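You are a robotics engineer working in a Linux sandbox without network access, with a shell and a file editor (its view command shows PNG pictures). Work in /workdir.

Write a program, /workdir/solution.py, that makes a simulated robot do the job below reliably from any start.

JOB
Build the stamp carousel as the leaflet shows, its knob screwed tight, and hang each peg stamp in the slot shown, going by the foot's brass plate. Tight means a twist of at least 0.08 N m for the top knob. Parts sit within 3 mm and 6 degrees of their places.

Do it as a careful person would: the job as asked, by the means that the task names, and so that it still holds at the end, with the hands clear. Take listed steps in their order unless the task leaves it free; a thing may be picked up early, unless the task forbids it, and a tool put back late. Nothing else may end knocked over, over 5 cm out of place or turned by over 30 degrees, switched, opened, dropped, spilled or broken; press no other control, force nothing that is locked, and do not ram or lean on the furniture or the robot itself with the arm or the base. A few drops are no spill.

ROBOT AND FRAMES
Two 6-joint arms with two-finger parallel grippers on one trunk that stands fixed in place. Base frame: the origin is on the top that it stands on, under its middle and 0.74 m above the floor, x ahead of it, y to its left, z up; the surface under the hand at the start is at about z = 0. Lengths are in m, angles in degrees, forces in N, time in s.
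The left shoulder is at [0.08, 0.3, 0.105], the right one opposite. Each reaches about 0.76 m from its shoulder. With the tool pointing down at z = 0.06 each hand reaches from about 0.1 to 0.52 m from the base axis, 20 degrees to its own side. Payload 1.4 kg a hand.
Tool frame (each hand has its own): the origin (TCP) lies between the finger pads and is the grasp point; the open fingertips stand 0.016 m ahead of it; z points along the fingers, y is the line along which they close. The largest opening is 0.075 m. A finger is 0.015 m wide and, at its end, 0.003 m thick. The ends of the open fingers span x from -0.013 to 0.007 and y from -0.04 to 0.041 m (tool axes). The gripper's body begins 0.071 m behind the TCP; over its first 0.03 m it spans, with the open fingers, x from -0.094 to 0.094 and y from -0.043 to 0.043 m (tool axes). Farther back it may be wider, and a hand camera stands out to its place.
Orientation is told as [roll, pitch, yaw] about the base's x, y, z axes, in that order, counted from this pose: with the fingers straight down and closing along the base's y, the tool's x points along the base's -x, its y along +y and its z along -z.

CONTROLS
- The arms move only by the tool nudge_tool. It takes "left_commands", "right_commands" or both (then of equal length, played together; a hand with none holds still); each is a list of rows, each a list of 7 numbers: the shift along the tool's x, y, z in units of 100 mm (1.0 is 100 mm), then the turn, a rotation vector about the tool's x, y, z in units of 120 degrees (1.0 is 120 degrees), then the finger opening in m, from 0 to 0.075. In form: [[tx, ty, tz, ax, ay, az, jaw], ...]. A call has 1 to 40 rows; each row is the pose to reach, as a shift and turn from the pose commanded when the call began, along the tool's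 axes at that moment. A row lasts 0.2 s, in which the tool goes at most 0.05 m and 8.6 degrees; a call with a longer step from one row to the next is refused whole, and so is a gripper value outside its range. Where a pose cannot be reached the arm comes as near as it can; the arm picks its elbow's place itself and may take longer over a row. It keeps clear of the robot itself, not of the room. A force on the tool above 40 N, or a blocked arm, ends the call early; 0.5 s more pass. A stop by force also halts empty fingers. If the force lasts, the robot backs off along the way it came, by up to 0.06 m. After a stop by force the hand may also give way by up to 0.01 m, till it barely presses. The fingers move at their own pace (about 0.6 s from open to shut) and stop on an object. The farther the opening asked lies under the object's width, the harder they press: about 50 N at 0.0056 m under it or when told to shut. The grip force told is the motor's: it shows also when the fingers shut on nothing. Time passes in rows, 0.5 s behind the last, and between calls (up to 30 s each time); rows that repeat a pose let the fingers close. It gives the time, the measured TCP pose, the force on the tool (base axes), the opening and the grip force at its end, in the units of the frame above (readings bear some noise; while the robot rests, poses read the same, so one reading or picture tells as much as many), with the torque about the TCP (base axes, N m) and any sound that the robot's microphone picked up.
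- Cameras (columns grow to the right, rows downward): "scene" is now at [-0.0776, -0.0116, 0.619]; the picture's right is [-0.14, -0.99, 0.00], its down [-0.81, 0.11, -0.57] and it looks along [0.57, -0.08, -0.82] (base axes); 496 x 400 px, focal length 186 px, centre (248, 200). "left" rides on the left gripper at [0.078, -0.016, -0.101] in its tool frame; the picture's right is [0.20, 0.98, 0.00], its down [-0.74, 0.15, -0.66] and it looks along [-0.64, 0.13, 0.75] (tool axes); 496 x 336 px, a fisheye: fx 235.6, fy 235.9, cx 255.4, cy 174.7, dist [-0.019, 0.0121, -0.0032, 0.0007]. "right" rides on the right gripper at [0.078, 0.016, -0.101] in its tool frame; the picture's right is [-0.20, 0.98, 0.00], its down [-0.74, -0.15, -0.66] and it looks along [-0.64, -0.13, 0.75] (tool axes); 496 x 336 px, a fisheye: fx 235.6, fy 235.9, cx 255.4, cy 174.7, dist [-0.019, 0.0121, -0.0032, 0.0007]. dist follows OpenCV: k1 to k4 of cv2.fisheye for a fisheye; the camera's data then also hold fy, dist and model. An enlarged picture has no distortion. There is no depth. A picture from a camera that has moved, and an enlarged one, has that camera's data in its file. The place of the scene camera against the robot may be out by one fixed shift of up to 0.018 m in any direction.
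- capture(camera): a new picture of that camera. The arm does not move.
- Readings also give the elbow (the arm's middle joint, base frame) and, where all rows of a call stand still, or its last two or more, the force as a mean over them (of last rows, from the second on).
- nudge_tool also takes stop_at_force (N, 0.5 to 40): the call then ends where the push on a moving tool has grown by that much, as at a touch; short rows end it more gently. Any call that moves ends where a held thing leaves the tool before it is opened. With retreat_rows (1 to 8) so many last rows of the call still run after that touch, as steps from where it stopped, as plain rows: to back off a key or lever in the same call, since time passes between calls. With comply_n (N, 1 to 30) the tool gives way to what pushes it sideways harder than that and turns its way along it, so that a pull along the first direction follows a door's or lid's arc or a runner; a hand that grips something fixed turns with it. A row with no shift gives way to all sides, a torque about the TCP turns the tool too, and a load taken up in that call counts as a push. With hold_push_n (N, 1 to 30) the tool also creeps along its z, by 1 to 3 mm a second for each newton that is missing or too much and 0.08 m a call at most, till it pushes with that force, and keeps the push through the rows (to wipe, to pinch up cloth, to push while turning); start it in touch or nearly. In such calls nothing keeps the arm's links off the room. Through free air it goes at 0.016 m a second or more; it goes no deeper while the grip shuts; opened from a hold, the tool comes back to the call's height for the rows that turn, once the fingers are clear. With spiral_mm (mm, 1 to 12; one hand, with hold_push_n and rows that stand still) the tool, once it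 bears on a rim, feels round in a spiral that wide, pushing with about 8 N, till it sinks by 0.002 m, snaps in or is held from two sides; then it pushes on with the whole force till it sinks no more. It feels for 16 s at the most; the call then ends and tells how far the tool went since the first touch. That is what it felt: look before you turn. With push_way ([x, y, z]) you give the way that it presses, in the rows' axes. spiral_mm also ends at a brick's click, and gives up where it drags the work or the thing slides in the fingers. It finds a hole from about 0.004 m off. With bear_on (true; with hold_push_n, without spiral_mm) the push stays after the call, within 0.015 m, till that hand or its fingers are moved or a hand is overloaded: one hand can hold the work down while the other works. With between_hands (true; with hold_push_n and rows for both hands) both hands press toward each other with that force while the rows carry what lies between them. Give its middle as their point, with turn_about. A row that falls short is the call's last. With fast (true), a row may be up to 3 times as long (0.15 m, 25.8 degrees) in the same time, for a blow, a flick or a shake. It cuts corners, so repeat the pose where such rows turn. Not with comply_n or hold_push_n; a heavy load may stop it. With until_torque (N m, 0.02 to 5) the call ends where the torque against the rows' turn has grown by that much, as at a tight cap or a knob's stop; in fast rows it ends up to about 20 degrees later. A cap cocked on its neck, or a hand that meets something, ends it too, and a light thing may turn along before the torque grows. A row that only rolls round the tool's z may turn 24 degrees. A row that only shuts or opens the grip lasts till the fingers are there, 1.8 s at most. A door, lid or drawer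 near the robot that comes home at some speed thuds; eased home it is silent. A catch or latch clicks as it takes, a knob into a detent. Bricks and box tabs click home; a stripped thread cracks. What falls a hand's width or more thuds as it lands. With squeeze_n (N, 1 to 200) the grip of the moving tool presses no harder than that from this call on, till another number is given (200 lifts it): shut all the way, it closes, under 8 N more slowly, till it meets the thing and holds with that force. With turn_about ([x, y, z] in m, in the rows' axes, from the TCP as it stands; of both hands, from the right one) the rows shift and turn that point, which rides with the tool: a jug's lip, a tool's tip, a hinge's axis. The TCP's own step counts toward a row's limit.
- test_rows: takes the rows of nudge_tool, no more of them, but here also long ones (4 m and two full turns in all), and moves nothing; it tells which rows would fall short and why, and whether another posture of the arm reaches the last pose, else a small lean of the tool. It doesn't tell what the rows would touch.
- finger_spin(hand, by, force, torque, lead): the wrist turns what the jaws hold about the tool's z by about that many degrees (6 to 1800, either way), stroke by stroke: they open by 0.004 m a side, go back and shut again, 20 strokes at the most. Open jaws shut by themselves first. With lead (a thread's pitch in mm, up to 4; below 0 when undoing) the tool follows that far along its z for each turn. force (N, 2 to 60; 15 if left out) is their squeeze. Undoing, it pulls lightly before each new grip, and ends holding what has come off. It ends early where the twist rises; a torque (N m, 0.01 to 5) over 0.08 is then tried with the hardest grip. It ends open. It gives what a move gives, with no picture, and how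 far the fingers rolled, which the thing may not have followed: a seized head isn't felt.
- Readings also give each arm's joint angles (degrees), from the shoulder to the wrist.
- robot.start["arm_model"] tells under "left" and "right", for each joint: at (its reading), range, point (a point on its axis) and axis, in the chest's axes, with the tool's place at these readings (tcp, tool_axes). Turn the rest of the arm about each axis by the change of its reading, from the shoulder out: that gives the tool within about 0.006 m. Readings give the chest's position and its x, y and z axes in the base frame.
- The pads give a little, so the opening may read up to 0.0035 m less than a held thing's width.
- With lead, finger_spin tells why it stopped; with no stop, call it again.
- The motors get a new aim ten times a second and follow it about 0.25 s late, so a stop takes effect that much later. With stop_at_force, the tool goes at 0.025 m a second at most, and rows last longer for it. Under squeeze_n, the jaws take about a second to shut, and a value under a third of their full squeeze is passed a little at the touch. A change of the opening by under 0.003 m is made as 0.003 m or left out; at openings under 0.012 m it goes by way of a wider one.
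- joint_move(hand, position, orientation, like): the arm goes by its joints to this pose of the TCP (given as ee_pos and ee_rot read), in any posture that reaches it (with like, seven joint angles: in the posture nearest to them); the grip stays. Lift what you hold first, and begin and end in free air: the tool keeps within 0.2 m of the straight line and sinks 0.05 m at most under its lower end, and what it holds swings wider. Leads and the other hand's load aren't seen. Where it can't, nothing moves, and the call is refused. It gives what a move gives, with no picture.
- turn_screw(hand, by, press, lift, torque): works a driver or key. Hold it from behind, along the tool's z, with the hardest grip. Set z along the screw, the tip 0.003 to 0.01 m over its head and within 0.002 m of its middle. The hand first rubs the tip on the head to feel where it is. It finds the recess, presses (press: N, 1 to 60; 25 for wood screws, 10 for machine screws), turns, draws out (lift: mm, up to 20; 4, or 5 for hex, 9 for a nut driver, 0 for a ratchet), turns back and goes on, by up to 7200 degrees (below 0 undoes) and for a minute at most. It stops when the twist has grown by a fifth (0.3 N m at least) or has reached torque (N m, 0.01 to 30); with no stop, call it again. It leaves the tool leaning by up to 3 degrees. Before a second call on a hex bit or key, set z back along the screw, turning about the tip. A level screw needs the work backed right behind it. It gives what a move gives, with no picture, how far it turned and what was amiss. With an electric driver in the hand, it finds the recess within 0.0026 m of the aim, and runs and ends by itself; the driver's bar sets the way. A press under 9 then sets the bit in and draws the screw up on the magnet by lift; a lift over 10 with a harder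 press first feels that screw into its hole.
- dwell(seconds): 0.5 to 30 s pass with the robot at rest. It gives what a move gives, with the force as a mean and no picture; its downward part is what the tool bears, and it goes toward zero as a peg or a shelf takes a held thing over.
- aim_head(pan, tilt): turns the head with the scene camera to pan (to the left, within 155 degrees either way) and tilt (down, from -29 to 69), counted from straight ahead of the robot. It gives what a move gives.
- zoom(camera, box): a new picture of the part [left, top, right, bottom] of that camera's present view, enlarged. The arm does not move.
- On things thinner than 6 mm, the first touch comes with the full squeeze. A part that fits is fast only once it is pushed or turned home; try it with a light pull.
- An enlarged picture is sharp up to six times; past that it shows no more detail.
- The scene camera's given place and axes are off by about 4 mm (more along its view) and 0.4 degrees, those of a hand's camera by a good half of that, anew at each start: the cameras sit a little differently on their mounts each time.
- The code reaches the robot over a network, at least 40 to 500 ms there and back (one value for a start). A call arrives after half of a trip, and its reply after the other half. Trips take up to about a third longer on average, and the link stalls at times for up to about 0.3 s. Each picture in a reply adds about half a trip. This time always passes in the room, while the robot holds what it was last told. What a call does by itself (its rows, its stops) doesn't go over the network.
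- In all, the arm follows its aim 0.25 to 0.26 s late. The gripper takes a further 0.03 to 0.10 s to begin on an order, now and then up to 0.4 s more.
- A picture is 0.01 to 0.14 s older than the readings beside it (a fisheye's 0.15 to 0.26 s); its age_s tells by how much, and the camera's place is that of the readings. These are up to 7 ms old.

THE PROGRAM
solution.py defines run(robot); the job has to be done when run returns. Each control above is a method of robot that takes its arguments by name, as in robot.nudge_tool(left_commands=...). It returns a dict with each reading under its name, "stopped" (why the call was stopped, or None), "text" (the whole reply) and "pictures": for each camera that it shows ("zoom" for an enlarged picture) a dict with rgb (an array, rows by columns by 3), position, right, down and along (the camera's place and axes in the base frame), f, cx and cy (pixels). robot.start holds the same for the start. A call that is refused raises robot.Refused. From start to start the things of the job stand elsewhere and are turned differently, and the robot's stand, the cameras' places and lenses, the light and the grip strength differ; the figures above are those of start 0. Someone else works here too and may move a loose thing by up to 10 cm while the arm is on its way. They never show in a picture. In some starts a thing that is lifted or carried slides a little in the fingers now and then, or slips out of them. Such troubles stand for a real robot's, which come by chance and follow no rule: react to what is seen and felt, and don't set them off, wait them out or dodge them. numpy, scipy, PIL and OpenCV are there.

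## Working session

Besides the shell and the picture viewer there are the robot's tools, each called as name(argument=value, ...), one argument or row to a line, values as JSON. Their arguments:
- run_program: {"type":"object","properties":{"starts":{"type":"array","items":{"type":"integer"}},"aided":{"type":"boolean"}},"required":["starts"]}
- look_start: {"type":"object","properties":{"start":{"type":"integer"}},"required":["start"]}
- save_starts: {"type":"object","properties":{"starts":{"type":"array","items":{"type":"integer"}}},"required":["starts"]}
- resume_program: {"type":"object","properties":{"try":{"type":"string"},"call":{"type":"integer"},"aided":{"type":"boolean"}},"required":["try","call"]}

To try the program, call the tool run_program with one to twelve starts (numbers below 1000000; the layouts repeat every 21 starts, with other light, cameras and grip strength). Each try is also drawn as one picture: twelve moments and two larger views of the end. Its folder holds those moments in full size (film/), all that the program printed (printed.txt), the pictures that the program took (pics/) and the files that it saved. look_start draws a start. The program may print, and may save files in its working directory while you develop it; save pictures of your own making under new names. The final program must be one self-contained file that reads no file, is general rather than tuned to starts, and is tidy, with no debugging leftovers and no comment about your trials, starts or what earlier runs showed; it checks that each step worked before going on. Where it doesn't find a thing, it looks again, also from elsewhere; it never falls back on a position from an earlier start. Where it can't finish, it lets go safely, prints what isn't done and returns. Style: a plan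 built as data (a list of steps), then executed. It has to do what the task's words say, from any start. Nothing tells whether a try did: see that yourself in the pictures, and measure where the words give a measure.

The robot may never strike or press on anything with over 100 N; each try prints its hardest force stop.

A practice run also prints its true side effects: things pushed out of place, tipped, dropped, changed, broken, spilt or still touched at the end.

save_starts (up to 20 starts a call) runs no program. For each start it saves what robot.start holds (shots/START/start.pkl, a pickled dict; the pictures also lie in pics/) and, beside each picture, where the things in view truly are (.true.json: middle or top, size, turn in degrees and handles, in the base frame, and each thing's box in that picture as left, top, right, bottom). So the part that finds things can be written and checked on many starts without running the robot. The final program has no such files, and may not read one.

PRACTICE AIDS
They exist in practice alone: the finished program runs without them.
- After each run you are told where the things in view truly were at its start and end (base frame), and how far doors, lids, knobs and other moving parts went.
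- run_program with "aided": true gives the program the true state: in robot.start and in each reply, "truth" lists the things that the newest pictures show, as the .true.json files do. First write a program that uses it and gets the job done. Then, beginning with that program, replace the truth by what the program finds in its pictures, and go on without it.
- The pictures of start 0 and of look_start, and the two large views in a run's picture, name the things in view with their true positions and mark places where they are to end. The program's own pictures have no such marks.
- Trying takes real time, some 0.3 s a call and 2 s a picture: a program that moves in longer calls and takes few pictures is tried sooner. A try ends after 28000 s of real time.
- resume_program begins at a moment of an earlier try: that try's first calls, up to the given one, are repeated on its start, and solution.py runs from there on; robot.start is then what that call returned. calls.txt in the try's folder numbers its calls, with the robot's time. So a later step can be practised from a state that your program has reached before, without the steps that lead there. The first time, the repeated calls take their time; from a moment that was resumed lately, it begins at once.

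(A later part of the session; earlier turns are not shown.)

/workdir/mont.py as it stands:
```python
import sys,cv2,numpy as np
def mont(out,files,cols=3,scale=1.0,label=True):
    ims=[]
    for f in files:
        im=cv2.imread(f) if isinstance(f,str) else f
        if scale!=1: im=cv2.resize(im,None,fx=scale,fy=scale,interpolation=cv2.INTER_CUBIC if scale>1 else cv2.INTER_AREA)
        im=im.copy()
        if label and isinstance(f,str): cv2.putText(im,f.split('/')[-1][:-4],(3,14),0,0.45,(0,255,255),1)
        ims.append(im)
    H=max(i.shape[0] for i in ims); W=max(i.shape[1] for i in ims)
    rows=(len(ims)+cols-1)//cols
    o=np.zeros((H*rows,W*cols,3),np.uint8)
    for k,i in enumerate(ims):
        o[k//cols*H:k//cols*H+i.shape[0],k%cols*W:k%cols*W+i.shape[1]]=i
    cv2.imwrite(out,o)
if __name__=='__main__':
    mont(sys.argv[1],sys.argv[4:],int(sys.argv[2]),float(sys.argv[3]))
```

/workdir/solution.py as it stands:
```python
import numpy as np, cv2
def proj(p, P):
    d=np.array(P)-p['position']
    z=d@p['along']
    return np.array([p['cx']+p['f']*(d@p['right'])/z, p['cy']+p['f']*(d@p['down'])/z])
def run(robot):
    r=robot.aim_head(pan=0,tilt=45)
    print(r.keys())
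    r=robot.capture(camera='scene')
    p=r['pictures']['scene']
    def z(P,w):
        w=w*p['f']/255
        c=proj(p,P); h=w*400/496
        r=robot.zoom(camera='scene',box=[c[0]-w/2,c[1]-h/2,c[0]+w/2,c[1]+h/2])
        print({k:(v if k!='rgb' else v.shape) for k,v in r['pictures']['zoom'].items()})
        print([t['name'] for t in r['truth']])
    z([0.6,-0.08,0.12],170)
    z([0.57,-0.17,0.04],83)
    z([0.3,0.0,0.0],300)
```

View /workdir/pics/a.png

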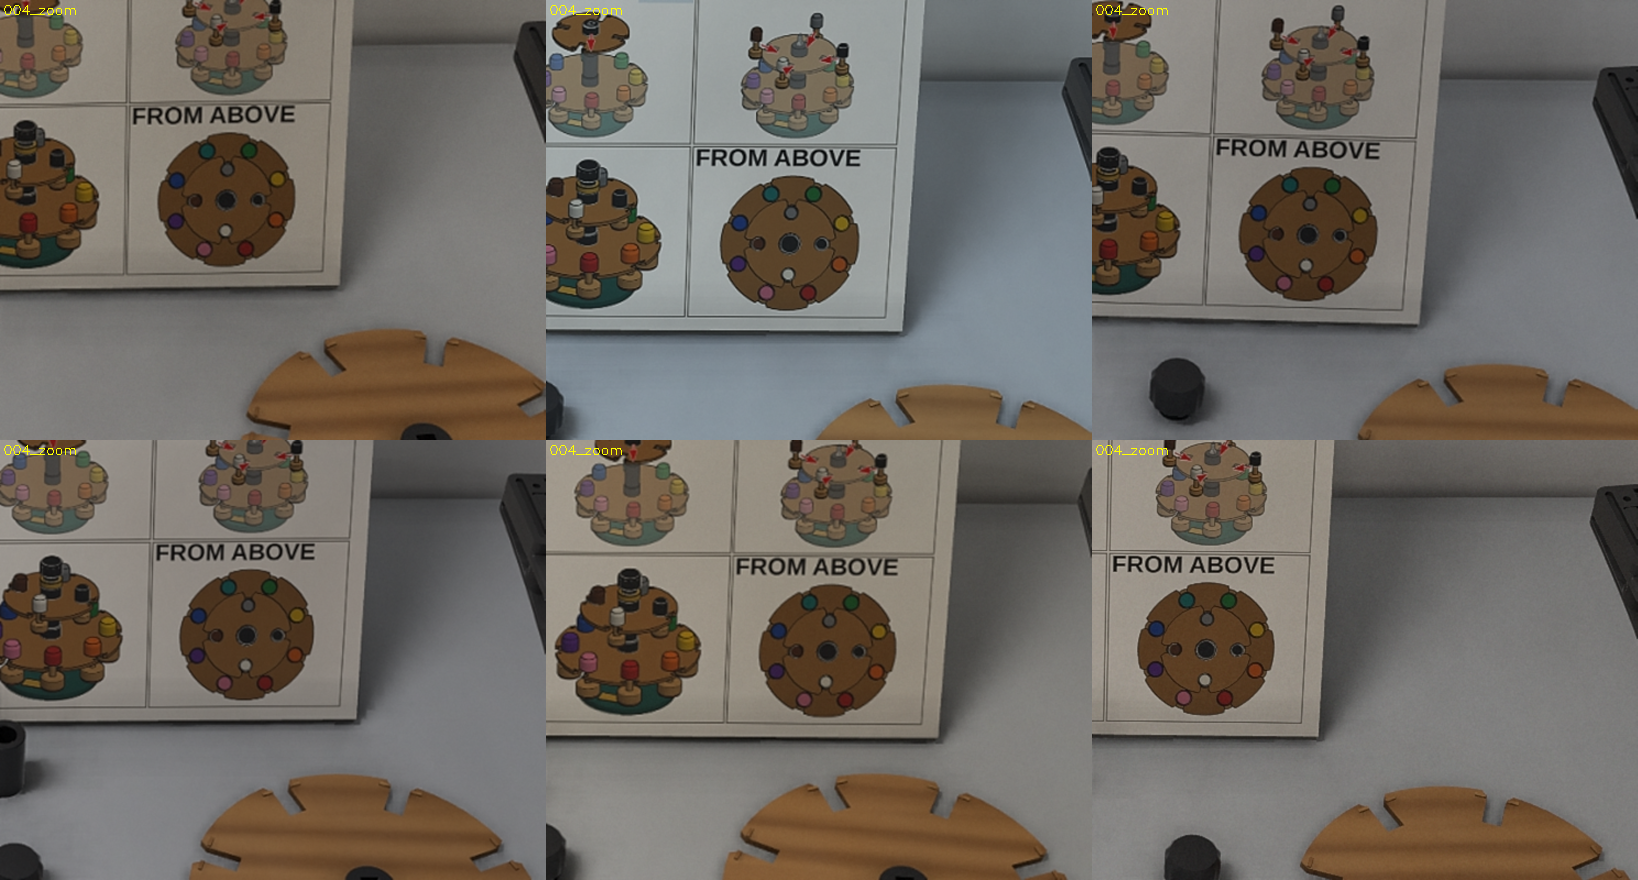

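View /workdir/pics/b.png

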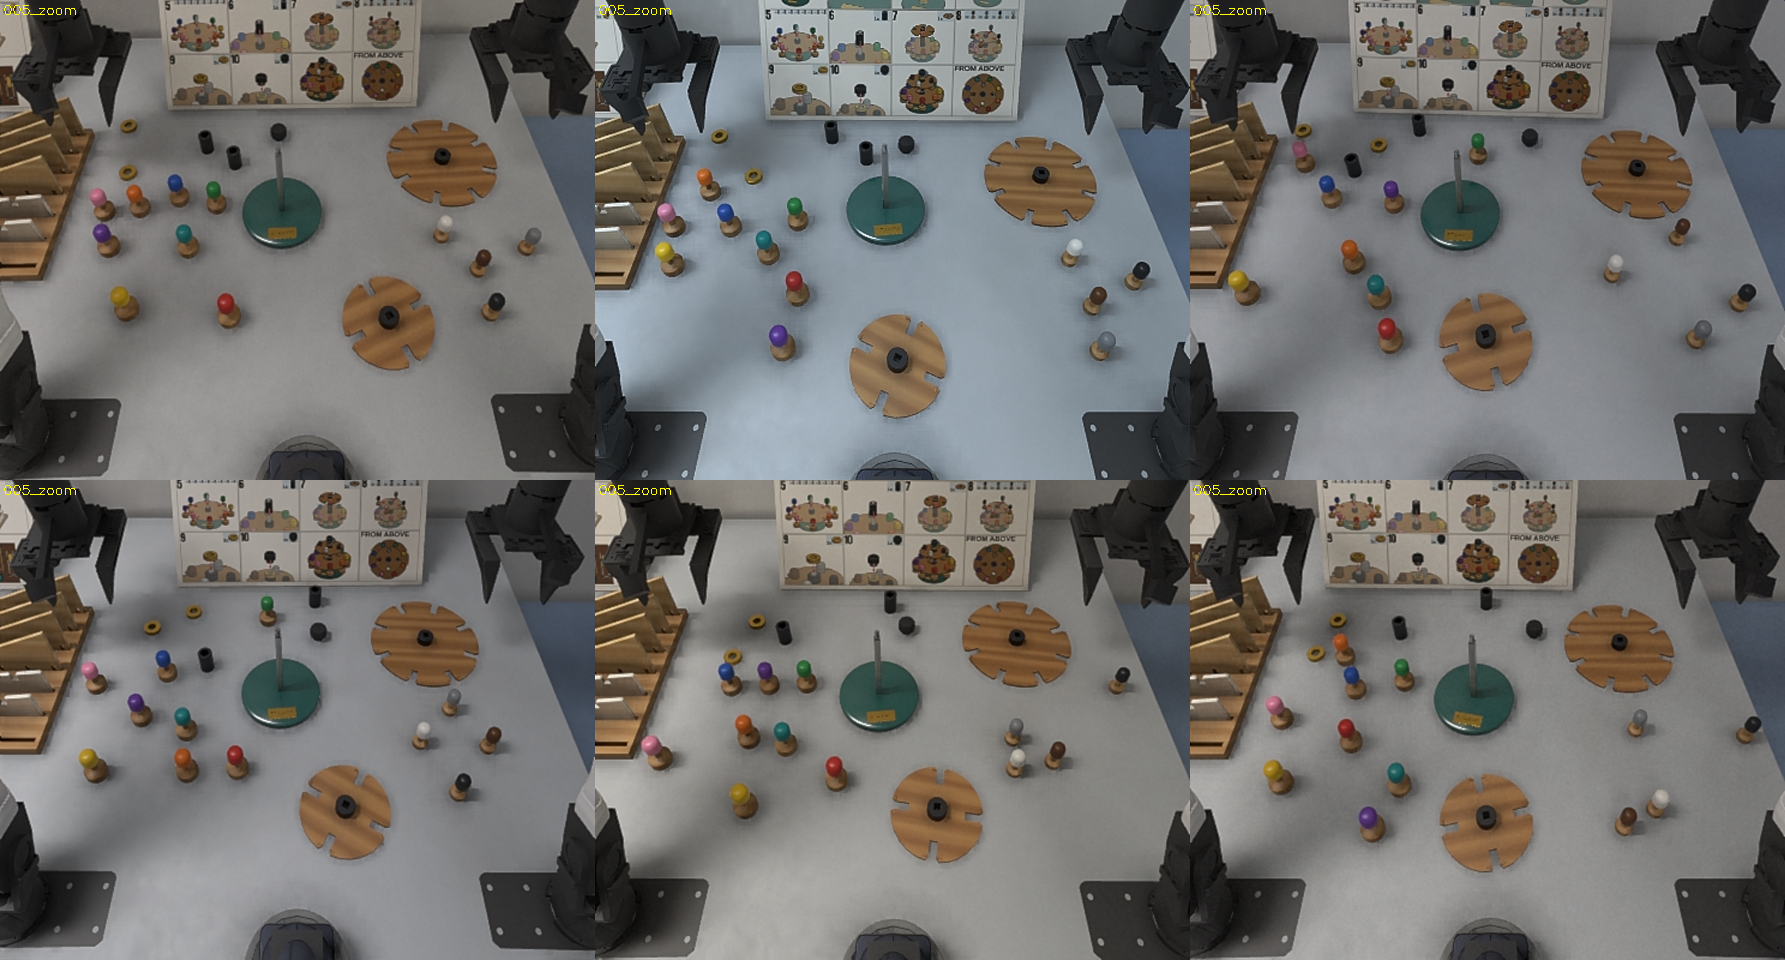

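```bash
cd /workdir
cat > kin0.py <<'E'
import numpy as np, pickle
from scipy.spatial.transform import Rotation as Rot
s=pickle.load(open('shots/0/start.pkl','rb'))
def rv(v):
    t=np.linalg.norm(v)
    if t<1e-12: return np.eye(3)
    k=v/t; K=np.array([[0,-k[2],k[1]],[k[2],0,-k[0]],[-k[1],k[0],0]])
    return np.eye(3)+np.sin(t)*K+(1-np.cos(t))*K@K
class Kin:
    def __init__(s,m,chest):
        ix=[0,1,3,4,5,6]
        s.q0=np.radians(np.array(m['at'])[ix]); s.rng=np.radians(np.array(m['range'])[ix])
        s.pt=np.array(m['point'])[ix]+chest; a=np.array(m['axis'])[ix]; s.ax=a/np.linalg.norm(a,axis=1)[:,None]
        s.tcp=np.array(m['tcp'])+chest; s.R0=Rot.from_matrix(np.array(m['tool_axes']).T).as_matrix()
    def fk(s,q):
        R=np.eye(3); t=np.zeros(3); P=[];A=[]
        for i in range(6):
            P.append(R@s.pt[i]+t); A.append(R@s.ax[i])
            Ri=rv(s.ax[i]*(q[i]-s.q0[i])); t=t+R@(s.pt[i]-Ri@s.pt[i]); R=R@Ri
        return R@s.tcp+t,R@s.R0,np.array(P),np.array(A)
if __name__=='__main__':
    np.set_printoptions(precision=4,suppress=True)
    for i in range(4):
      s=pickle.load(open(f'shots/{i}/start.pkl','rb'))
      for h in ('left','right'):
        k=Kin(s['arm_model'][h],np.array(s['chest position']))
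        p,R,P,A=k.fk(np.radians([0,0,90,0,90,0]))
        print(h,p,R.T.ravel()); 
        if i==0: print(P,A)
E
python3 kin0.py
```

```text
left [0.5653 0.2999 0.385 ] [-0.0002 -0.     -1.      0.0001  1.     -0.      1.     -0.0001 -0.0002]
[[0.06   0.2999 0.0641]
 [0.08   0.2999 0.105 ]
 [0.0799 0.2999 0.3691]
 [0.325  0.2999 0.429 ]
 [0.399  0.2999 0.4685]
 [0.4343 0.2999 0.429 ]] [[ 0.      0.     -1.    ]
 [ 0.      1.      0.    ]
 [ 0.      1.      0.    ]
 [ 0.      1.      0.    ]
 [ 0.0002 -0.      1.    ]
 [-1.      0.0001  0.0002]]
right [ 0.5653 -0.3     0.385 ] [-0.0001  0.     -1.     -0.0001  1.      0.      1.      0.0001 -0.0001]
[[ 0.06   -0.3001  0.0641]
 [ 0.08   -0.3001  0.105 ]
 [ 0.08   -0.3001  0.369 ]
 [ 0.325  -0.3001  0.429 ]
 [ 0.399  -0.3001  0.4685]
 [ 0.4343 -0.3001  0.429 ]] [[ 0.      0.      1.    ]
 [-0.0001  1.      0.    ]
 [-0.0001  1.      0.    ]
 [-0.0001  1.     -0.    ]
 [-0.0002 -0.     -1.    ]
 [ 1.      0.0001 -0.0001]]
left [0.5654 0.3001 0.3849] [-0.0001 -0.     -1.     -0.0002  1.     -0.      1.      0.0002 -0.0001]
right [ 0.5654 -0.2999  0.3851] [-0.0001  0.     -1.      0.      1.      0.      1.     -0.     -0.0001]
left [0.5655 0.2999 0.385 ] [-0.0001 -0.0001 -1.      0.      1.     -0.0001  1.     -0.     -0.0001]
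right [ 0.5654 -0.3001  0.385 ] [ 0.0001 -0.0001 -1.      0.      1.     -0.0001  1.     -0.      0.0001]
left [0.5653 0.3    0.3849] [-0.0001 -0.     -1.     -0.      1.     -0.      1.      0.     -0.0001]
right [ 0.5653 -0.3     0.385 ] [ 0.0002 -0.0001 -1.     -0.      1.     -0.0001  1.      0.      0.0002]
```

```bash
cd /workdir && cat > kin.py <<'E'
import numpy as np
def rv(v):
    v=np.asarray(v,float); t=np.linalg.norm(v)
    if t<1e-12: return np.eye(3)
    k=v/t; K=np.array([[0,-k[2],k[1]],[k[2],0,-k[0]],[-k[1],k[0],0]])
    return np.eye(3)+np.sin(t)*K+(1-np.cos(t))*K@K
def Rx(a): c,s=np.cos(a),np.sin(a); return np.array([[1,0,0],[0,c,-s],[0,s,c]])
def Ry(a): c,s=np.cos(a),np.sin(a); return np.array([[c,0,s],[0,1,0],[-s,0,c]])
def Rz(a): c,s=np.cos(a),np.sin(a); return np.array([[c,-s,0],[s,c,0],[0,0,1]])
DOWN=np.diag([-1.,1,-1])
T0=np.array([[0,0,1.],[0,1,0],[-1,0,0]])
LO=np.radians([-148,-88,2,-88,2,-118]); HI=np.radians([173,118,175,88,178,118])
SG={'left':-1,'right':1}
def fk(h,q):
    s=SG[h]; o=np.array([0.06,-0.3*s,0.105]); R=Rz(s*q[0]); P=[o];A=[np.array([0,0,s*1.])]
    p=o+R@[0.02,0,0]; P.append(p); A.append(R[:,1]); R=R@Ry(q[1])
    p=p+R@[0,0,0.264]; P.append(p); A.append(R[:,1]); R=R@Ry(q[2]-np.pi/2)
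    p=p+R@[0.245,0,0.06]; P.append(p); A.append(R[:,1]); R=R@Ry(q[3])
    p=p+R@[0.074,0,0]; P.append(p); A.append(-s*R[:,2]); R=R@Rz(-s*(q[4]-np.pi/2))
    P.append(p); A.append(s*R[:,0]); R=R@Rx(s*q[5])
    return p+R@[0.1664,0,-0.044],R@T0,np.array(P),np.array(A)
def ik(h,p,R):
    s=SG[h]; W=p-0.1664*R[:,2]-0.044*R[:,0]-np.array([0.06,-0.3*s,0.105])
    az=np.arctan2(W[1],W[0]); M=Rz(-az)@R@T0.T
    b=np.arcsin(np.clip(M[1,0],-1,1)); a=np.arctan2(-M[2,0],M[0,0]); c=np.arctan2(-M[1,2],M[1,1])
    r=np.hypot(W[0],W[1])-0.02-0.074*np.cos(a); z=W[2]+0.074*np.sin(a)
    L1,L2=0.264,np.hypot(0.245,0.06); d=np.hypot(r,z)
    if d>L1+L2-1e-4 or d<0.03: return None
    q2=np.arctan2(r,z)-np.arccos((L1*L1+d*d-L2*L2)/(2*L1*d))
    bend=np.pi-np.arccos((L1*L1+L2*L2-d*d)/(2*L1*L2))
    q3=bend+np.arctan2(0.06,0.245)
    return np.array([s*az,q2,q3,a-q2-(q3-np.pi/2),np.pi/2-s*b,s*c])
def margin(q):
    return -99 if q is None else np.degrees(min((q-LO).min(),(HI-q).min()))
def tool(yaw,tilt): return Rz(np.radians(yaw))@Ry(-np.radians(tilt))@DOWN
if __name__=='__main__':
    import pickle,kin0
    s=pickle.load(open('shots/0/start.pkl','rb'))
    for h in SG:
        k=kin0.Kin(s['arm_model'][h],np.array(s['chest position']))
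        q=np.radians([20,30,60,50,70,40]); a=k.fk(q); b=fk(h,q); print(abs(a[0]-b[0]).max(),abs(a[1]-b[1]).max(),np.degrees(ik(h,b[0],b[1])))
    for name,h,p in [('spindle',"left",[0.33,0.02,0.16]),('far slot','left',[0.40,-0.04,0.075]),('far slot2','left',[0.43,0.04,0.075]),('sleeve','left',[0.5,-0.02,0.03]),('near','left',[0.15,0.12,0.045]),('lwheel','right',[0.42,-0.21,0.022])]:
        print(name); print('tilt\\yaw '+' '.join('%4d'%y for y in range(-180,180,15)))
        for t in range(-50,51,10):
            print('%6d   '%t+' '.join(('%4d'%m if m>0 else '   .') for m in [margin(ik(h,np.array(p),tool(y,t))) for y in range(-180,180,15)]))
E
python3 kin.py
```

```text
0.00013074228448925473 0.00017925698043502747 [20. 30. 60. 50. 70. 40.]
0.0001517822649313577 0.000132317834766138 [20. 30. 60. 50. 70. 40.]
spindle
tilt\yaw -180 -165 -150 -135 -120 -105  -90  -75  -60  -45  -30  -15    0   15   30   45   60   75   90  105  120  135  150  165
   -50      .   19    7    .    .    .    .    .    .    .    .    .    .    .    .    .   10   16    .    .    .    .    .    .
   -40      .   17    7    .    .    .    .    .    .    .    .    .    .    .    .    .   10   14    .    .    .    .    .    .
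   -30      .   15    6    .    .    .    .    .    .    .    .    .    .    .    .    .    8   12    .    .    .    .    .    .
   -20      .   12    4    .    .    .    .    .    .    .    .    .    .    .    .    .    6    9    .    .    .    .    .    .
   -10      .    6    2    .    .    .    .    .    .    .    .    .    .    .    .    .    2    6    .    .    .    .    .    .
     0      .    .    .    .    .    .    .    .    .    .    .    .    .    .    .    .    .    .    .    .    .    .    .    .
    10      .    .    .    .    .    1    3    4    5    6    5    4    3    1    .    .    .    .    .    .    .    .    .    .
    20      .    .    .    .    2    8   14   18   20   21   20   17   13    8    1    .    .    .    .    .    .    .    .    .
    30      .    .    .    .    5   15   24   31   35   36   34   30   23   14    3    .    .    .    .    .    .    .    .    .
    40      .    .    .    .    6   22   35   44   49   50   48   43   33   20    4    .    .    .    .    .    .    .    .    .
    50      .    .    .    .    7   29   46   58   60   58   60   56   44   26    4    .    .    .    .    .    .    .    .    .
far slot
tilt\yaw -180 -165 -150 -135 -120 -105  -90  -75  -60  -45  -30  -15    0   15   30   45   60   75   90  105  120  135  150  165
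   -50      .   10   18    .    .    .    .    .    .    .    .    .    .    .    .    .   18   10    .    .    .    .    .    .
   -40      .   10   17    .    .    .    .    .    .    .    .    .    .    .    .    .   17   10    .    .    .    .    .    .
   -30      .    9   15    .    .    .    .    .    .    .    .    .    .    .    .    .   15    9    .    .    .    .    .    .
   -20      .    8   12    .    .    .    .    .    .    .    .    .    .    .    .    .   12    8    .    .    .    .    .    .
   -10      .    5    7    .    .    .    .    .    .    .    .    .    .    .    .    .    7    5    .    .    .    .    .    .
     0      .    2    2    .    .    .    .    .    .    .    .    .    .    .    .    .    2    2    .    .    .    .    .    .
    10      .    .    .    .    .    1    3    5    5    6    5    5    3    1    .    .    .    .    .    .    .    .    .    .
    20      .    .    .    .    5   14   21   26   29   30   29   26   21   14    5    .    .    .    .    .    .    .    .    .
    30      .    .    .    .   10   24   34   42   47   48   47   42   34   24   10    .    .    .    .    .    .    .    .    .
    40      .    .    .    .   13   33   48   58   64   66   64   58   48   33   13    .    .    .    .    .    .    .    .    .
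    50      .    .    .    .   15   41   49   60   66   64   66   60   49   41   15    .    .    .    .    .    .    .    .    .
far slot2
tilt\yaw -180 -165 -150 -135 -120 -105  -90  -75  -60  -45  -30  -15    0   15   30   45   60   75   90  105  120  135  150  165
   -50      .    .   20   12    .    .    .    .    .    .    .    .    .    .    .    .    3   28    4    .    .    .    .    .
   -40      .    .   19   14    .    .    .    .    .    .    .    .    .    .    .    .    7   25    5    .    .    .    .    .
   -30      .    .   16   14    .    .    .    .    .    .    .    .    .    .    .    .    9   22    4    .    .    .    .    .
   -20      .    .   14   13    0    .    .    .    .    .    .    .    .    .    .    .    9   19    3    .    .    .    .    .
   -10      .    .   11   11    3    .    .    .    .    .    .    .    .    .    .    1    9   16    0    .    .    .    .    .
     0      .    .    8    8    6    3    .    .    .    .    .    .    .    .    2    5    8   10    .    .    .    .    .    .
    10      .    .    2    5    7   10   12   14   15   16   16   15   14   13   10    8    5    3    .    .    .    .    .    .
    20      .    .    .    0    8   15   22   28   32   34   34   33   29   24   18   10    2    .    .    .    .    .    .    .
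    30      .    .    .    .    7   20   32   41   47   51   51   49   43   35   24   12    .    .    .    .    .    .    .    .
    40      .    .    .    .    5   25   41   54   63   67   68   64   57   46   30   12    .    .    .    .    .    .    .    .
    50      .    .    .    .    2   28   43   52   61   58   57   60   55   45   36   10    .    .    .    .    .    .    .    .
sleeve
tilt\yaw -180 -165 -150 -135 -120 -105  -90  -75  -60  -45  -30  -15    0   15   30   45   60   75   90  105  120  135  150  165
   -50      .    .   16    .    .    .    .    .    .    .    .    .    .    .    .    .    .   21    .    .    .    .    .    .
   -40      .    .   16    .    .    .    .    .    .    .    .    .    .    .    .    .    .   20    .    .    .    .    .    .
   -30      .    .   14    .    .    .    .    .    .    .    .    .    .    .    .    .    .   16    0    .    .    .    .    .
   -20      .    .   12    .    .    .    .    .    .    .    .    .    .    .    .    .    .    7    .    .    .    .    .    .
   -10      .    .    .    .    .    .    .    .    .    .    .    .    .    .    .    .    .    .    .    .    .    .    .    .
     0      .    .    .    .    .    .    .    .    .    .    .    .    .    .    .    .    .    .    .    .    .    .    .    .
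    10      .    .    .    .    .    .    .    .    .    .    .    .    .    .    .    .    .    .    .    .    .    .    .    .
    20      .    .    .    .    .    .    .    .   16   20   20   17    .    .    .    .    .    .    .    .    .    .    .    .
    30      .    .    .    .    .    .   22   35   43   47   47   44   37   25    .    .    .    .    .    .    .    .    .    .
    40      .    .    .    .    .   13   38   53   62   67   67   64   55   41   19    .    .    .    .    .    .    .    .    .
    50      .    .    .    .    .   22   44   54   66   78   78   68   56   46   29    .    .    .    .    .    .    .    .    .
near
tilt\yaw -180 -165 -150 -135 -120 -105  -90  -75  -60  -45  -30  -15    0   15   30   45   60   75   90  105  120  135  150  165
   -50     30   25   17   10    4    .    .    .    .    .    .    1    6   13   20   30   25   13    3    .    .    .    7   19
   -40     30   28   21   15   10    5    2    1    0    1    4    7   12   18   24   31   25   16    .    .    .    .   10   20
   -30     31   30   25   20   15   12    9    8    8    9   10   13   17   22   27   32   27   13    .    .    .    .    2   22
   -20     30   30   27   24   21   18   17   15   15   16   17   19   22   25   29   32   23    5    .    .    .    .    .   14
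   -10     22   30   29   27   26   25   24   23   23   23   24   25   26   28   29   30   14    .    .    .    .    .    .    5
     0     13   29   29   30   30   30   30   31   31   31   30   30   30   30   29   22    6    .    .    .    .    .    .    .
    10      4   20   29   32   34   36   37   38   38   38   37   35   33   30   28   13    .    .    .    .    .    .    .    .
    20      .   11   26   32   37   35   34   34   33   34   35   36   35   30   19    4    .    .    .    .    .    .    .    .
    30      .    1   17   31   34   30   27   26   26   26   29   32   35   26    9    .    .    .    .    .    .    .    .    .
    40      .    .    6   24   31   25   21   18   18   19   23   28   34   15    .    .    .    .    .    .    .    .    .    .
    50      .    .    .   11   29   20   14   11   10   12   17   24   23    3    .    .    .    .    .    .    .    .    .    .
lwheel
tilt\yaw -180 -165 -150 -135 -120 -105  -90  -75  -60  -45  -30  -15    0   15   30   45   60   75   90  105  120  135  150  165
   -50      .    .    .    .    .   21   35   14    .    .    .    .    .    .    .    .    .    .    .   17   38   18    .    .
   -40      .    .    .    .    .   18   37   20    5    .    .    .    .    .    .    .    .    .    7   22   36   16    .    .
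   -30      .    .    .    .    .   16   33   24   13    2    .    .    .    .    .    .    .    3   14   26   31   13    .    .
   -20      .    .    .    .    .   12   29   27   19   11    5    .    .    .    .    0    5   12   20   28   27   10    .    .
   -10      .    .    .    .    .    9   25   29   24   20   16   13   11   10   11   13   16   20   25   30   23    7    .    .
     0      .    .    .    .    .    5   20   30   29   27   26   26   25   25   25   26   27   28   29   30   18    3    .    .
    10      .    .    .    .    .    0   15   30   32   35   36   38   39   39   39   38   36   34   32   29   13    .    .    .
    20      .    .    .    .    .    .   10   26   35   41   46   50   53   53   52   50   46   40   34   24    8    .    .    .
    30      .    .    .    .    .    .    4   21   37   47   56   57   54   54   55   57   55   46   36   18    2    .    .    .
    40      .    .    .    .    .    .    .   14   34   50   53   47   43   42   44   47   53   50   31   12    .    .    .    .
    50      .    .    .    .    .    .    .    6   28   40   45   37   33   32   33   38   46   39   25    4    .    .    .    .
```

```bash
cd /workdir && cat > devlib.py <<'E'
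import pickle, time
from scipy.spatial.transform import Rotation as Rot
def eul2R(e): return Rot.from_euler('xyz',e,degrees=True).as_matrix()@DOWN
def R2eul(R): return Rot.from_matrix(R@DOWN.T).as_euler('xyz',degrees=True)
def logR(R): return Rot.from_matrix(R).as_rotvec()
def proj(p, P):
    d=np.array(P)-p['position']; z=d@p['along']
    return np.array([p['cx']+p['f']*(d@p['right'])/z, p['cy']+p['f']*(d@p['down'])/z])
class Dev:
    def __init__(s,robot):
        s.robot=robot; s.last=robot.start; s.log=[('start',{},robot.start,None)]; s.cmd={}; s.jaw={'left':.075,'right':.075}
        s.scene=robot.start['pictures'].get('scene')
    def call(s,name,tag=None,**kw):
        t=time.time()
        r=getattr(s.robot,name)(**kw); r['wall']=time.time()-t
        s.log.append((name,dict(kw,tag=tag),r,{k:(v[0].copy(),v[1].copy()) for k,v in s.cmd.items()}))
        if 'left_ee_pos' in r: s.last=r
        if 'scene' in r.get('pictures',{}): s.scene=r['pictures']['scene']
        return r
    def pose(s,h): return np.array(s.last[h+'_ee_pos']),eul2R(s.last[h+'_ee_rot'])
    def jm(s,h,p,R,tag=None):
        s.cmd[h]=(np.array(p,float),R)
        return s.call('joint_move',tag=tag,hand=h,position=[float(x) for x in p],orientation=[float(x) for x in R2eul(R)])
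    def line(s,h,p,R=None,jaw=None,step=0.03,hold=0,tag=None,**kw):
        p0,R0=s.cmd[h]; R=R0 if R is None else R; p=np.array(p,float)
        if jaw is not None: s.jaw[h]=jaw
        d=R0.T@(p-p0); w=logR(R0.T@R)
        n=int(max(1,np.ceil(np.linalg.norm(d)/step),np.ceil(np.degrees(np.linalg.norm(w))/7)))
        rows=[[*(d*10*k/n),*(np.degrees(w)/120*k/n),s.jaw[h]] for k in range(1,n+1)]
        rows+=[rows[-1]]*hold
        s.cmd[h]=(p,R)
        return s.call('nudge_tool',tag=tag,**{h+'_commands':[[float(x) for x in r] for r in rows]},**kw)
    def zs(s,P,f=1500,tag=None):
        p=s.scene; w=496*p['f']/f; c=proj(p,P); h=w*400/496
        c=np.clip(c,[w/2,h/2],[496-w/2,400-h/2])
        return s.call('zoom',tag=tag,camera='scene',box=[c[0]-w/2,c[1]-h/2,c[0]+w/2,c[1]+h/2])
    def save(s): pickle.dump(s.log,open('log.pkl','wb'))
E
sed '/^if __name__/,$d' kin.py > kin_lib.py
cat > exp1.py <<'E'
def run(robot):
    d=Dev(robot)
    try:
        d.call('aim_head',pan=0,tilt=45); d.call('capture',camera='scene')
        d.jm('left',[0.33,0.1,0.22],tool(-90,30)); 
        d.zs([0.33,0.14,0.29],600)
        d.zs([0.33,0.11,0.25],1300)
        d.jm('right',[0.30,-0.13,0.25],tool(80,50))
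        d.call('capture',camera='right')
        d.call('capture',camera='left')
        d.call('zoom',camera='left',box=[150,80,400,250])
        d.line('left',[0.33,0.1,0.22],jaw=0.02,hold=3)
        d.call('zoom',camera='left',box=[150,80,400,250])
        d.zs([0.33,0.11,0.25],1300)
        d.jm('left',[0.36,0.15,0.22],tool(0,30)); 
        d.call('capture',camera='right')
        d.zs([0.3,0.15,0.29],600)
        d.jm('left',[0.33,0.02,0.2],tool(-45,25));
        p=np.array([0.33,0.02,0.2])
        for ax in range(3):
            for st in (1,1,1,1,2,2,-1,-1,-1,-1,-2,-2,-5,5):
                p[ax]+=st*1e-3
                d.line('left',p,hold=1,tag='step')
        d.call('dwell',seconds=2,tag='step')
    finally: d.save()
E
cat kin_lib.py devlib.py exp1.py > solution.py
```

```text
(no output)
```

run_program(
  starts=[1],
)

```text
start 1: the program ran to its end; ended at 54 s after 59 calls; force stops 0; side effects: none; picture: runs/005_start1/film.png
truly, at the start (base frame, m): carousel foot middle [0.331, 0.022, 0.073], turned -82.0 degrees; brass collar middle [0.482, 0.215, 0.004], turned -162.0 degrees; spindle sleeve middle [0.403, 0.204, 0.018], turned -167.0 degrees; large slotted wheel middle [0.418, -0.216, 0.009], turned -98.0 degrees; spindle sleeve middle [0.491, 0.016, 0.018], turned 146.0 degrees; small slotted wheel middle [0.14, -0.038, 0.009], turned -107.0 degrees; brass collar middle [0.418, 0.247, 0.004], turned -168.0 degrees; large red peg stamp middle [0.221, 0.101, 0.027], turned -159.0 degrees; large orange peg stamp middle [0.328, 0.24, 0.027], turned -179.0 degrees; large yellow peg stamp middle [0.214, 0.264, 0.027], turned 170.0 degrees; large green peg stamp middle [0.343, 0.141, 0.027], turned -176.0 degrees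; large teal peg stamp middle [0.167, 0.071, 0.027], turned 167.0 degrees; large blue peg stamp middle [0.336, 0.189, 0.027], turned 169.0 degrees; large purple peg stamp middle [0.216, 0.208, 0.027], turned 150.0 degrees; large pink peg stamp middle [0.284, 0.158, 0.027], turned 171.0 degrees; small white peg stamp middle [0.281, -0.207, 0.024], turned 171.0 degrees
truly, at the end (base frame, m): carousel foot middle [0.331, 0.022, 0.073], turned -82.0 degrees; brass collar middle [0.482, 0.215, 0.004], turned -162.0 degrees; spindle sleeve middle [0.403, 0.204, 0.018], turned -167.0 degrees; large slotted wheel middle [0.418, -0.216, 0.009], turned -98.0 degrees; spindle sleeve middle [0.491, 0.016, 0.018], turned 146.0 degrees; small slotted wheel middle [0.14, -0.038, 0.009], turned -107.0 degrees; brass collar middle [0.418, 0.247, 0.004], turned -168.0 degrees; large red peg stamp middle [0.221, 0.101, 0.027], turned -159.0 degrees; large orange peg stamp middle [0.328, 0.24, 0.027], turned -179.0 degrees; large yellow peg stamp middle [0.214, 0.264, 0.027], turned 170.0 degrees; large green peg stamp middle [0.343, 0.141, 0.027], turned -176.0 degrees; large teal peg stamp middle [0.167, 0.071, 0.027], turned 167.0 degrees; large blue peg stamp middle [0.336, 0.189, 0.027], turned 169.0 degrees; large purple peg stamp middle [0.216, 0.208, 0.027], turned 150.0 degrees; large pink peg stamp middle [0.284, 0.158, 0.027], turned 171.0 degrees; small white peg stamp middle [0.281, -0.207, 0.024], turned 171.0 degrees
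```

```bash
cd /workdir; ls runs/005_start1 runs/005_start1/pics | head -40; cat > show.py <<'E'
import pickle,sys,numpy as np
exec(open('kin_lib.py').read()); exec(open('devlib.py').read())
np.set_printoptions(precision=1,suppress=True,linewidth=200)
L=pickle.load(open(sys.argv[1]+'/log.pkl','rb'))
for i,(n,kw,r,cmd) in enumerate(L):
    h='left' if ('left_commands' in kw or kw.get('hand','left')=='left') and 'right_commands' not in kw else 'right'
    if cmd and h in cmd and n not in('zoom','capture'):
        p=np.array(r[h+'_ee_pos']); R=eul2R(r[h+'_ee_rot'])
        print(i,n[:5],h[0],r['clock'],'w%.1f'%r['wall'],list(r.get('pictures',{})),cmd[h][0]*1e3,(p-cmd[h][0])*1e3,np.degrees(logR(R@cmd[h][1].T)),r[h+'_wrist_force'],r['stopped'])
E
python3 show.py runs/005_start1
```

```text
runs/005_start1:
calls.txt
film
film.png
log.pkl
pics
printed.txt
solution.py

runs/005_start1/pics:
000_left.json
000_left.png
000_right.json
000_right.png
000_scene.json
000_scene.png
002_scene.json
002_scene.png
004_zoom.json
004_zoom.png
005_zoom.json
005_zoom.png
007_right.json
007_right.png
008_left.json
008_left.png
009_zoom.json
009_zoom.png
011_zoom.json
011_zoom.png
013_zoom.json
013_zoom.png
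015_right.json
015_right.png
016_zoom.json
016_zoom.png
3 joint l 2.6 w0.8 [] [330. 100. 220.] [ 0.8 -0.3 -0.2] [-0.2 -0.1  0.3] [-0.9, 0.7, 0.1] None
6 joint r 4.1 w0.8 [] [ 300. -130.  250.] [-0.2  0.1  0.1] [-0.3  0.1 -0.1] [1.2, -0.3, 0.8] None
10 nudge l 6.3 w1.0 [] [330. 100. 220.] [ 0.4  0.  -0.4] [-0.2 -0.   0.2] [-0.2, 0.3, 0.0] None
13 joint l 8.0 w0.9 [] [360. 150. 220.] [ 0.3  0.  -0.9] [0.3 0.3 0. ] [0.0, 0.0, 0.0] None
16 joint l 9.2 w0.7 [] [330.  20. 200.] [0.6 0.1 0.6] [-0.1 -0.2  0.4] [-0.4, 0.1, 0.8] None
17 nudge l 10.2 w0.6 [] [331.  20. 200.] [ 0.1 -0.1  0.9] [-0.1 -0.2  0.2] [-0.5, 1.2, -1.1] None
18 nudge l 11.2 w0.6 [] [332.  20. 200.] [-0.2  0.4  0.5] [-0.  -0.1  0.2] [-1.3, 0.7, 0.0] None
19 nudge l 12.2 w0.5 [] [333.  20. 200.] [-1.2  0.4  0.5] [-0.  -0.1  0.2] [-0.8, 1.2, -0.6] None
20 nudge l 13.2 w0.7 [] [334.  20. 200.] [-0.6  0.5 -0.1] [-0.1 -0.2  0.2] [-1.6, 0.6, -0.5] None
21 nudge l 14.3 w0.7 [] [336.  20. 200.] [-0.3 -0.6  0.2] [-0.1 -0.3  0.2] [-1.7, 1.1, -0.6] None
22 nudge l 15.3 w0.6 [] [338.  20. 200.] [-0.1 -0.8  0.6] [-0.1 -0.3  0.2] [-1.2, 0.2, -1.0] None
23 nudge l 16.3 w0.6 [] [337.  20. 200.] [-0.1 -0.8 -0.6] [-0.  -0.1  0.1] [0.5, -0.6, -0.9] None
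24 nudge l 17.3 w0.6 [] [336.  20. 200.] [-0.5  0.5 -1.1] [0.1 0.  0.1] [1.5, 0.3, 0.4] None
25 nudge l 18.3 w0.7 [] [335.  20. 200.] [ 0.   0.1 -1. ] [0.1 0.  0. ] [0.8, -0.3, 0.2] None
26 nudge l 19.3 w0.6 [] [334.  20. 200.] [ 0.3  0.2 -0.6] [ 0.1 -0.1  0. ] [0.7, -1.2, 0.6] None
27 nudge l 20.3 w0.6 [] [332.  20. 200.] [ 0.3  1.  -1.1] [ 0.1  0.  -0.1] [1.8, -0.4, 0.5] None
28 nudge l 21.3 w0.8 [] [330.  20. 200.] [ 1.1  1.2 -0.6] [ 0.1  0.  -0.1] [0.4, -0.1, 0.1] None
29 nudge l 22.3 w0.6 [] [325.  20. 200.] [ 0.   0.9 -1.6] [ 0.1  0.1 -0.1] [-1.7, 1.0, -1.1] None
30 nudge l 23.3 w0.7 [] [330.  20. 200.] [-0.3  0.  -0.2] [-0.1 -0.1  0.2] [0.0, 0.8, -0.6] None
31 nudge l 24.4 w0.6 [] [330.  21. 200.] [-0.3 -1.  -0.2] [-0.1 -0.1  0.2] [-0.6, 0.9, -1.1] None
32 nudge l 25.4 w0.6 [] [330.  22. 200.] [ 0.1 -1.1 -0.2] [-0.1 -0.1  0.2] [-0.3, 0.0, 0.8] None
33 nudge l 26.4 w0.6 [] [330.  23. 200.] [ 0.1 -2.  -0.2] [-0.1 -0.1  0.2] [0.9, -1.0, 0.6] None
34 nudge l 27.4 w0.6 [] [330.  24. 200.] [ 0.7 -1.5  0.3] [-0.1 -0.2  0.2] [1.5, 0.1, -0.3] None
35 nudge l 28.4 w0.7 [] [330.  26. 200.] [-0.5 -0.3 -0.4] [ 0.1 -0.1  0.2] [1.3, -0.8, 0.9] None
36 nudge l 29.4 w0.6 [] [330.  28. 200.] [-0.4 -0.4  0.4] [ 0.1 -0.1  0.2] [-1.3, 0.2, -1.7] None
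37 nudge l 30.4 w0.5 [] [330.  27. 200.] [-0.7 -0.9  0.8] [-0.  -0.1  0.1] [-0.7, 0.0, -0.1] None
38 nudge l 31.4 w0.6 [] [330.  26. 200.] [ 0.4 -0.6  1. ] [-0.1 -0.2  0.1] [-0.6, 0.0, -0.3] None
39 nudge l 32.5 w0.7 [] [330.  25. 200.] [0.4 0.4 1. ] [-0.1 -0.2  0.1] [-0.6, 0.8, -0.2] None
40 nudge l 33.5 w0.7 [] [330.  24. 200.] [0.7 0.5 1.2] [-0.1 -0.2  0. ] [-1.0, 1.4, -1.0] None
41 nudge l 34.6 w0.6 [] [330.  22. 200.] [-0.4 -0.1  0.1] [-0.  -0.1 -0.1] [-0.5, -0.2, 0.4] None
42 nudge l 35.6 w0.6 [] [330.  20. 200.] [ 0.4 -0.5 -0.6] [-0.1 -0.1 -0.1] [-0.8, 0.5, -0.7] None
43 nudge l 36.6 w0.6 [] [330.  15. 200.] [0.5 0.2 0. ] [-0.2 -0.2 -0.1] [-0.3, 1.6, -1.4] None
44 nudge l 37.6 w0.6 [] [330.  20. 200.] [ 0.2 -0.3 -0.8] [-0.1 -0.1  0.1] [0.3, -0.8, 0.3] None
45 nudge l 38.6 w0.8 [] [330.  20. 201.] [ 0.2 -0.5 -1.4] [-0.1 -0.1  0.1] [-0.7, 0.0, -1.2] None
46 nudge l 39.6 w0.6 [] [330.  20. 202.] [ 0.7 -0.5  1. ] [-0.2 -0.2  0.1] [-1.2, 0.1, -0.1] None
47 nudge l 40.6 w0.6 [] [330.  20. 203.] [1.1 0.1 0.2] [-0.1 -0.3  0.2] [-1.1, -0.4, -1.4] None
48 nudge l 41.6 w0.6 [] [330.  20. 204.] [0.3 0.  0.4] [-0.1 -0.3  0.1] [-1.1, -0.1, -1.5] None
49 nudge l 42.6 w0.6 [] [330.  20. 206.] [ 0.7 -0.3  1. ] [-0.2 -0.3  0.1] [-0.8, 0.5, -0.6] None
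50 nudge l 43.6 w0.7 [] [330.  20. 208.] [ 0.3 -0.4  0.8] [-0.1 -0.3  0.1] [-1.2, 0.5, -1.0] None
51 nudge l 44.6 w0.6 [] [330.  20. 207.] [-0.3 -0.4  0.8] [-0.1 -0.2  0. ] [-0.1, -0.5, 0.4] None
52 nudge l 45.6 w0.6 [] [330.  20. 206.] [-0.6  0.   0.9] [ 0.1 -0.1  0. ] [0.2, -0.3, 0.2] None
53 nudge l 46.7 w0.6 [] [330.  20. 205.] [-0.1 -0.1  0.2] [ 0.1 -0.1  0.1] [1.1, 0.2, 0.7] None
54 nudge l 47.7 w0.6 [] [330.  20. 204.] [-0.2  0.7 -0.2] [0.1 0.  0.1] [0.3, -0.7, 1.4] None
55 nudge l 48.7 w0.7 [] [330.  20. 202.] [-0.2 -0.3  0. ] [0.1 0.  0. ] [1.1, -0.3, 0.3] None
56 nudge l 49.7 w0.6 [] [330.  20. 200.] [-0.5 -0.1 -0.1] [0.1 0.  0. ] [0.9, 0.0, 0.1] None
57 nudge l 50.7 w0.6 [] [330.  20. 195.] [-0.4  1.6 -0.3] [0.1 0.  0.2] [1.1, -0.4, 0.9] None
58 nudge l 51.7 w0.6 [] [330.  20. 200.] [-1.2  0.8  0.2] [-0.1 -0.2  0. ] [0.2, 0.5, -1.3] None
59 dwell l 54.3 w1.4 [] [330.  20. 200.] [-1.2  0.7  0.3] [-0.1 -0.3  0. ] [0.5, -0.1, -0.7] None
```

```bash
cd /workdir && P=runs/005_start1/pics; python3 mont.py pics/a.png 4 1.0 $P/004_zoom.png $P/005_zoom.png $P/011_zoom.png $P/016_zoom.png $P/007_right.png $P/015_right.png $P/008_left.png $P/013_zoom.png; ls $P | tail -3; python3 -c "
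import pickle
L=pickle.load(open('runs/005_start1/log.pkl','rb'))
print(L[10][2]['text']); print(L[3][2]['text'][:200]);print({k:v for k,v in L[9][2]['pictures']['zoom'].items() if k!='rgb'}, L[9][2]['pictures']['zoom']['rgb'].shape, L[9][2].keys()); print([(l[0],round(l[2]['wall'],1)) for l in L[1:16]])"
```

```text
015_right.png
016_zoom.json
016_zoom.png
clock: 6.3
left_ee_pos: [0.3304, 0.1, 0.2196]
left_ee_rot: [0.0, -30.2, -89.8]
left_wrist_force: [-0.2, 0.3, 0.0]
left_mean force: [0.29, -0.08, 0.11]
left_torque: [-0.02, 0.0, -0.01]
left_grip_width: 0.0199
left_finger_force: 0.1
left_joint angles: [29.8, 7.6, 0.0, 75.4, 80.9, 64.2, -56.3]
left_elbow: [0.1069, 0.2729, 0.3669]
right_ee_pos: [0.2999, -0.1301, 0.25]
right_ee_rot: [0.2, -49.6, 79.7]
right_wrist_force: [0.7, 0.2, 1.2]
right_mean force: [0.16, 0.2, 0.22]
right_torque: [-0.02, -0.03, 0.0]
right_grip_width: 0.075
right_finger_force: 0.1
right_joint angles: [18.2, -12.2, 0.0, 94.4, 68.7, 47.8, -50.2]
right_elbow: [0.026, -0.3112, 0.3631]
left joints allow a turn about the tool's z of: [60.0, -180.0]
chest position: [0.0001, 0.0001, 0.105]
chest axes: [[1.0, 0.0, 0.0], [0.0, 1.0, 0.0], [0.0, 0.0, 1.0]]
head pan, tilt: [-0.1, 45.0]
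clock: 2.6
left_ee_pos: [0.3308, 0.0997, 0.2198]
left_ee_rot: [0.1, -30.2, -89.8]
left_wrist_force: [-0.9, 0.7, 0.1]
left_torque: [0.03, -0.05, 0.0]
left_grip_width: 0.075
left_finger_force: 0.1
left_
{'position': array([0.3127, 0.2173, 0.2677]), 'right': array([ 0.9789,  0.1779, -0.1009]), 'down': array([ 0.1527, -0.3079,  0.9391]), 'along': array([ 0.136 , -0.9346, -0.3286]), 'f': 388.5, 'cx': 199.6, 'cy': 269.7, 'age_s': 0.218} (496, 496, 3) dict_keys(['stopped', 'text', '1.65 times; it has an f, cx and cy of its own', 'pictures', 'wall'])
[('aim_head', 0.7), ('capture', 0.4), ('joint_move', 0.8), ('zoom', 0.4), ('zoom', 0.4), ('joint_move', 0.8), ('capture', 0.9), ('capture', 0.6), ('zoom', 0.9), ('nudge_tool', 1.0), ('zoom', 0.8), ('zoom', 0.4), ('joint_move', 0.9), ('capture', 0.6), ('zoom', 0.5)]
```

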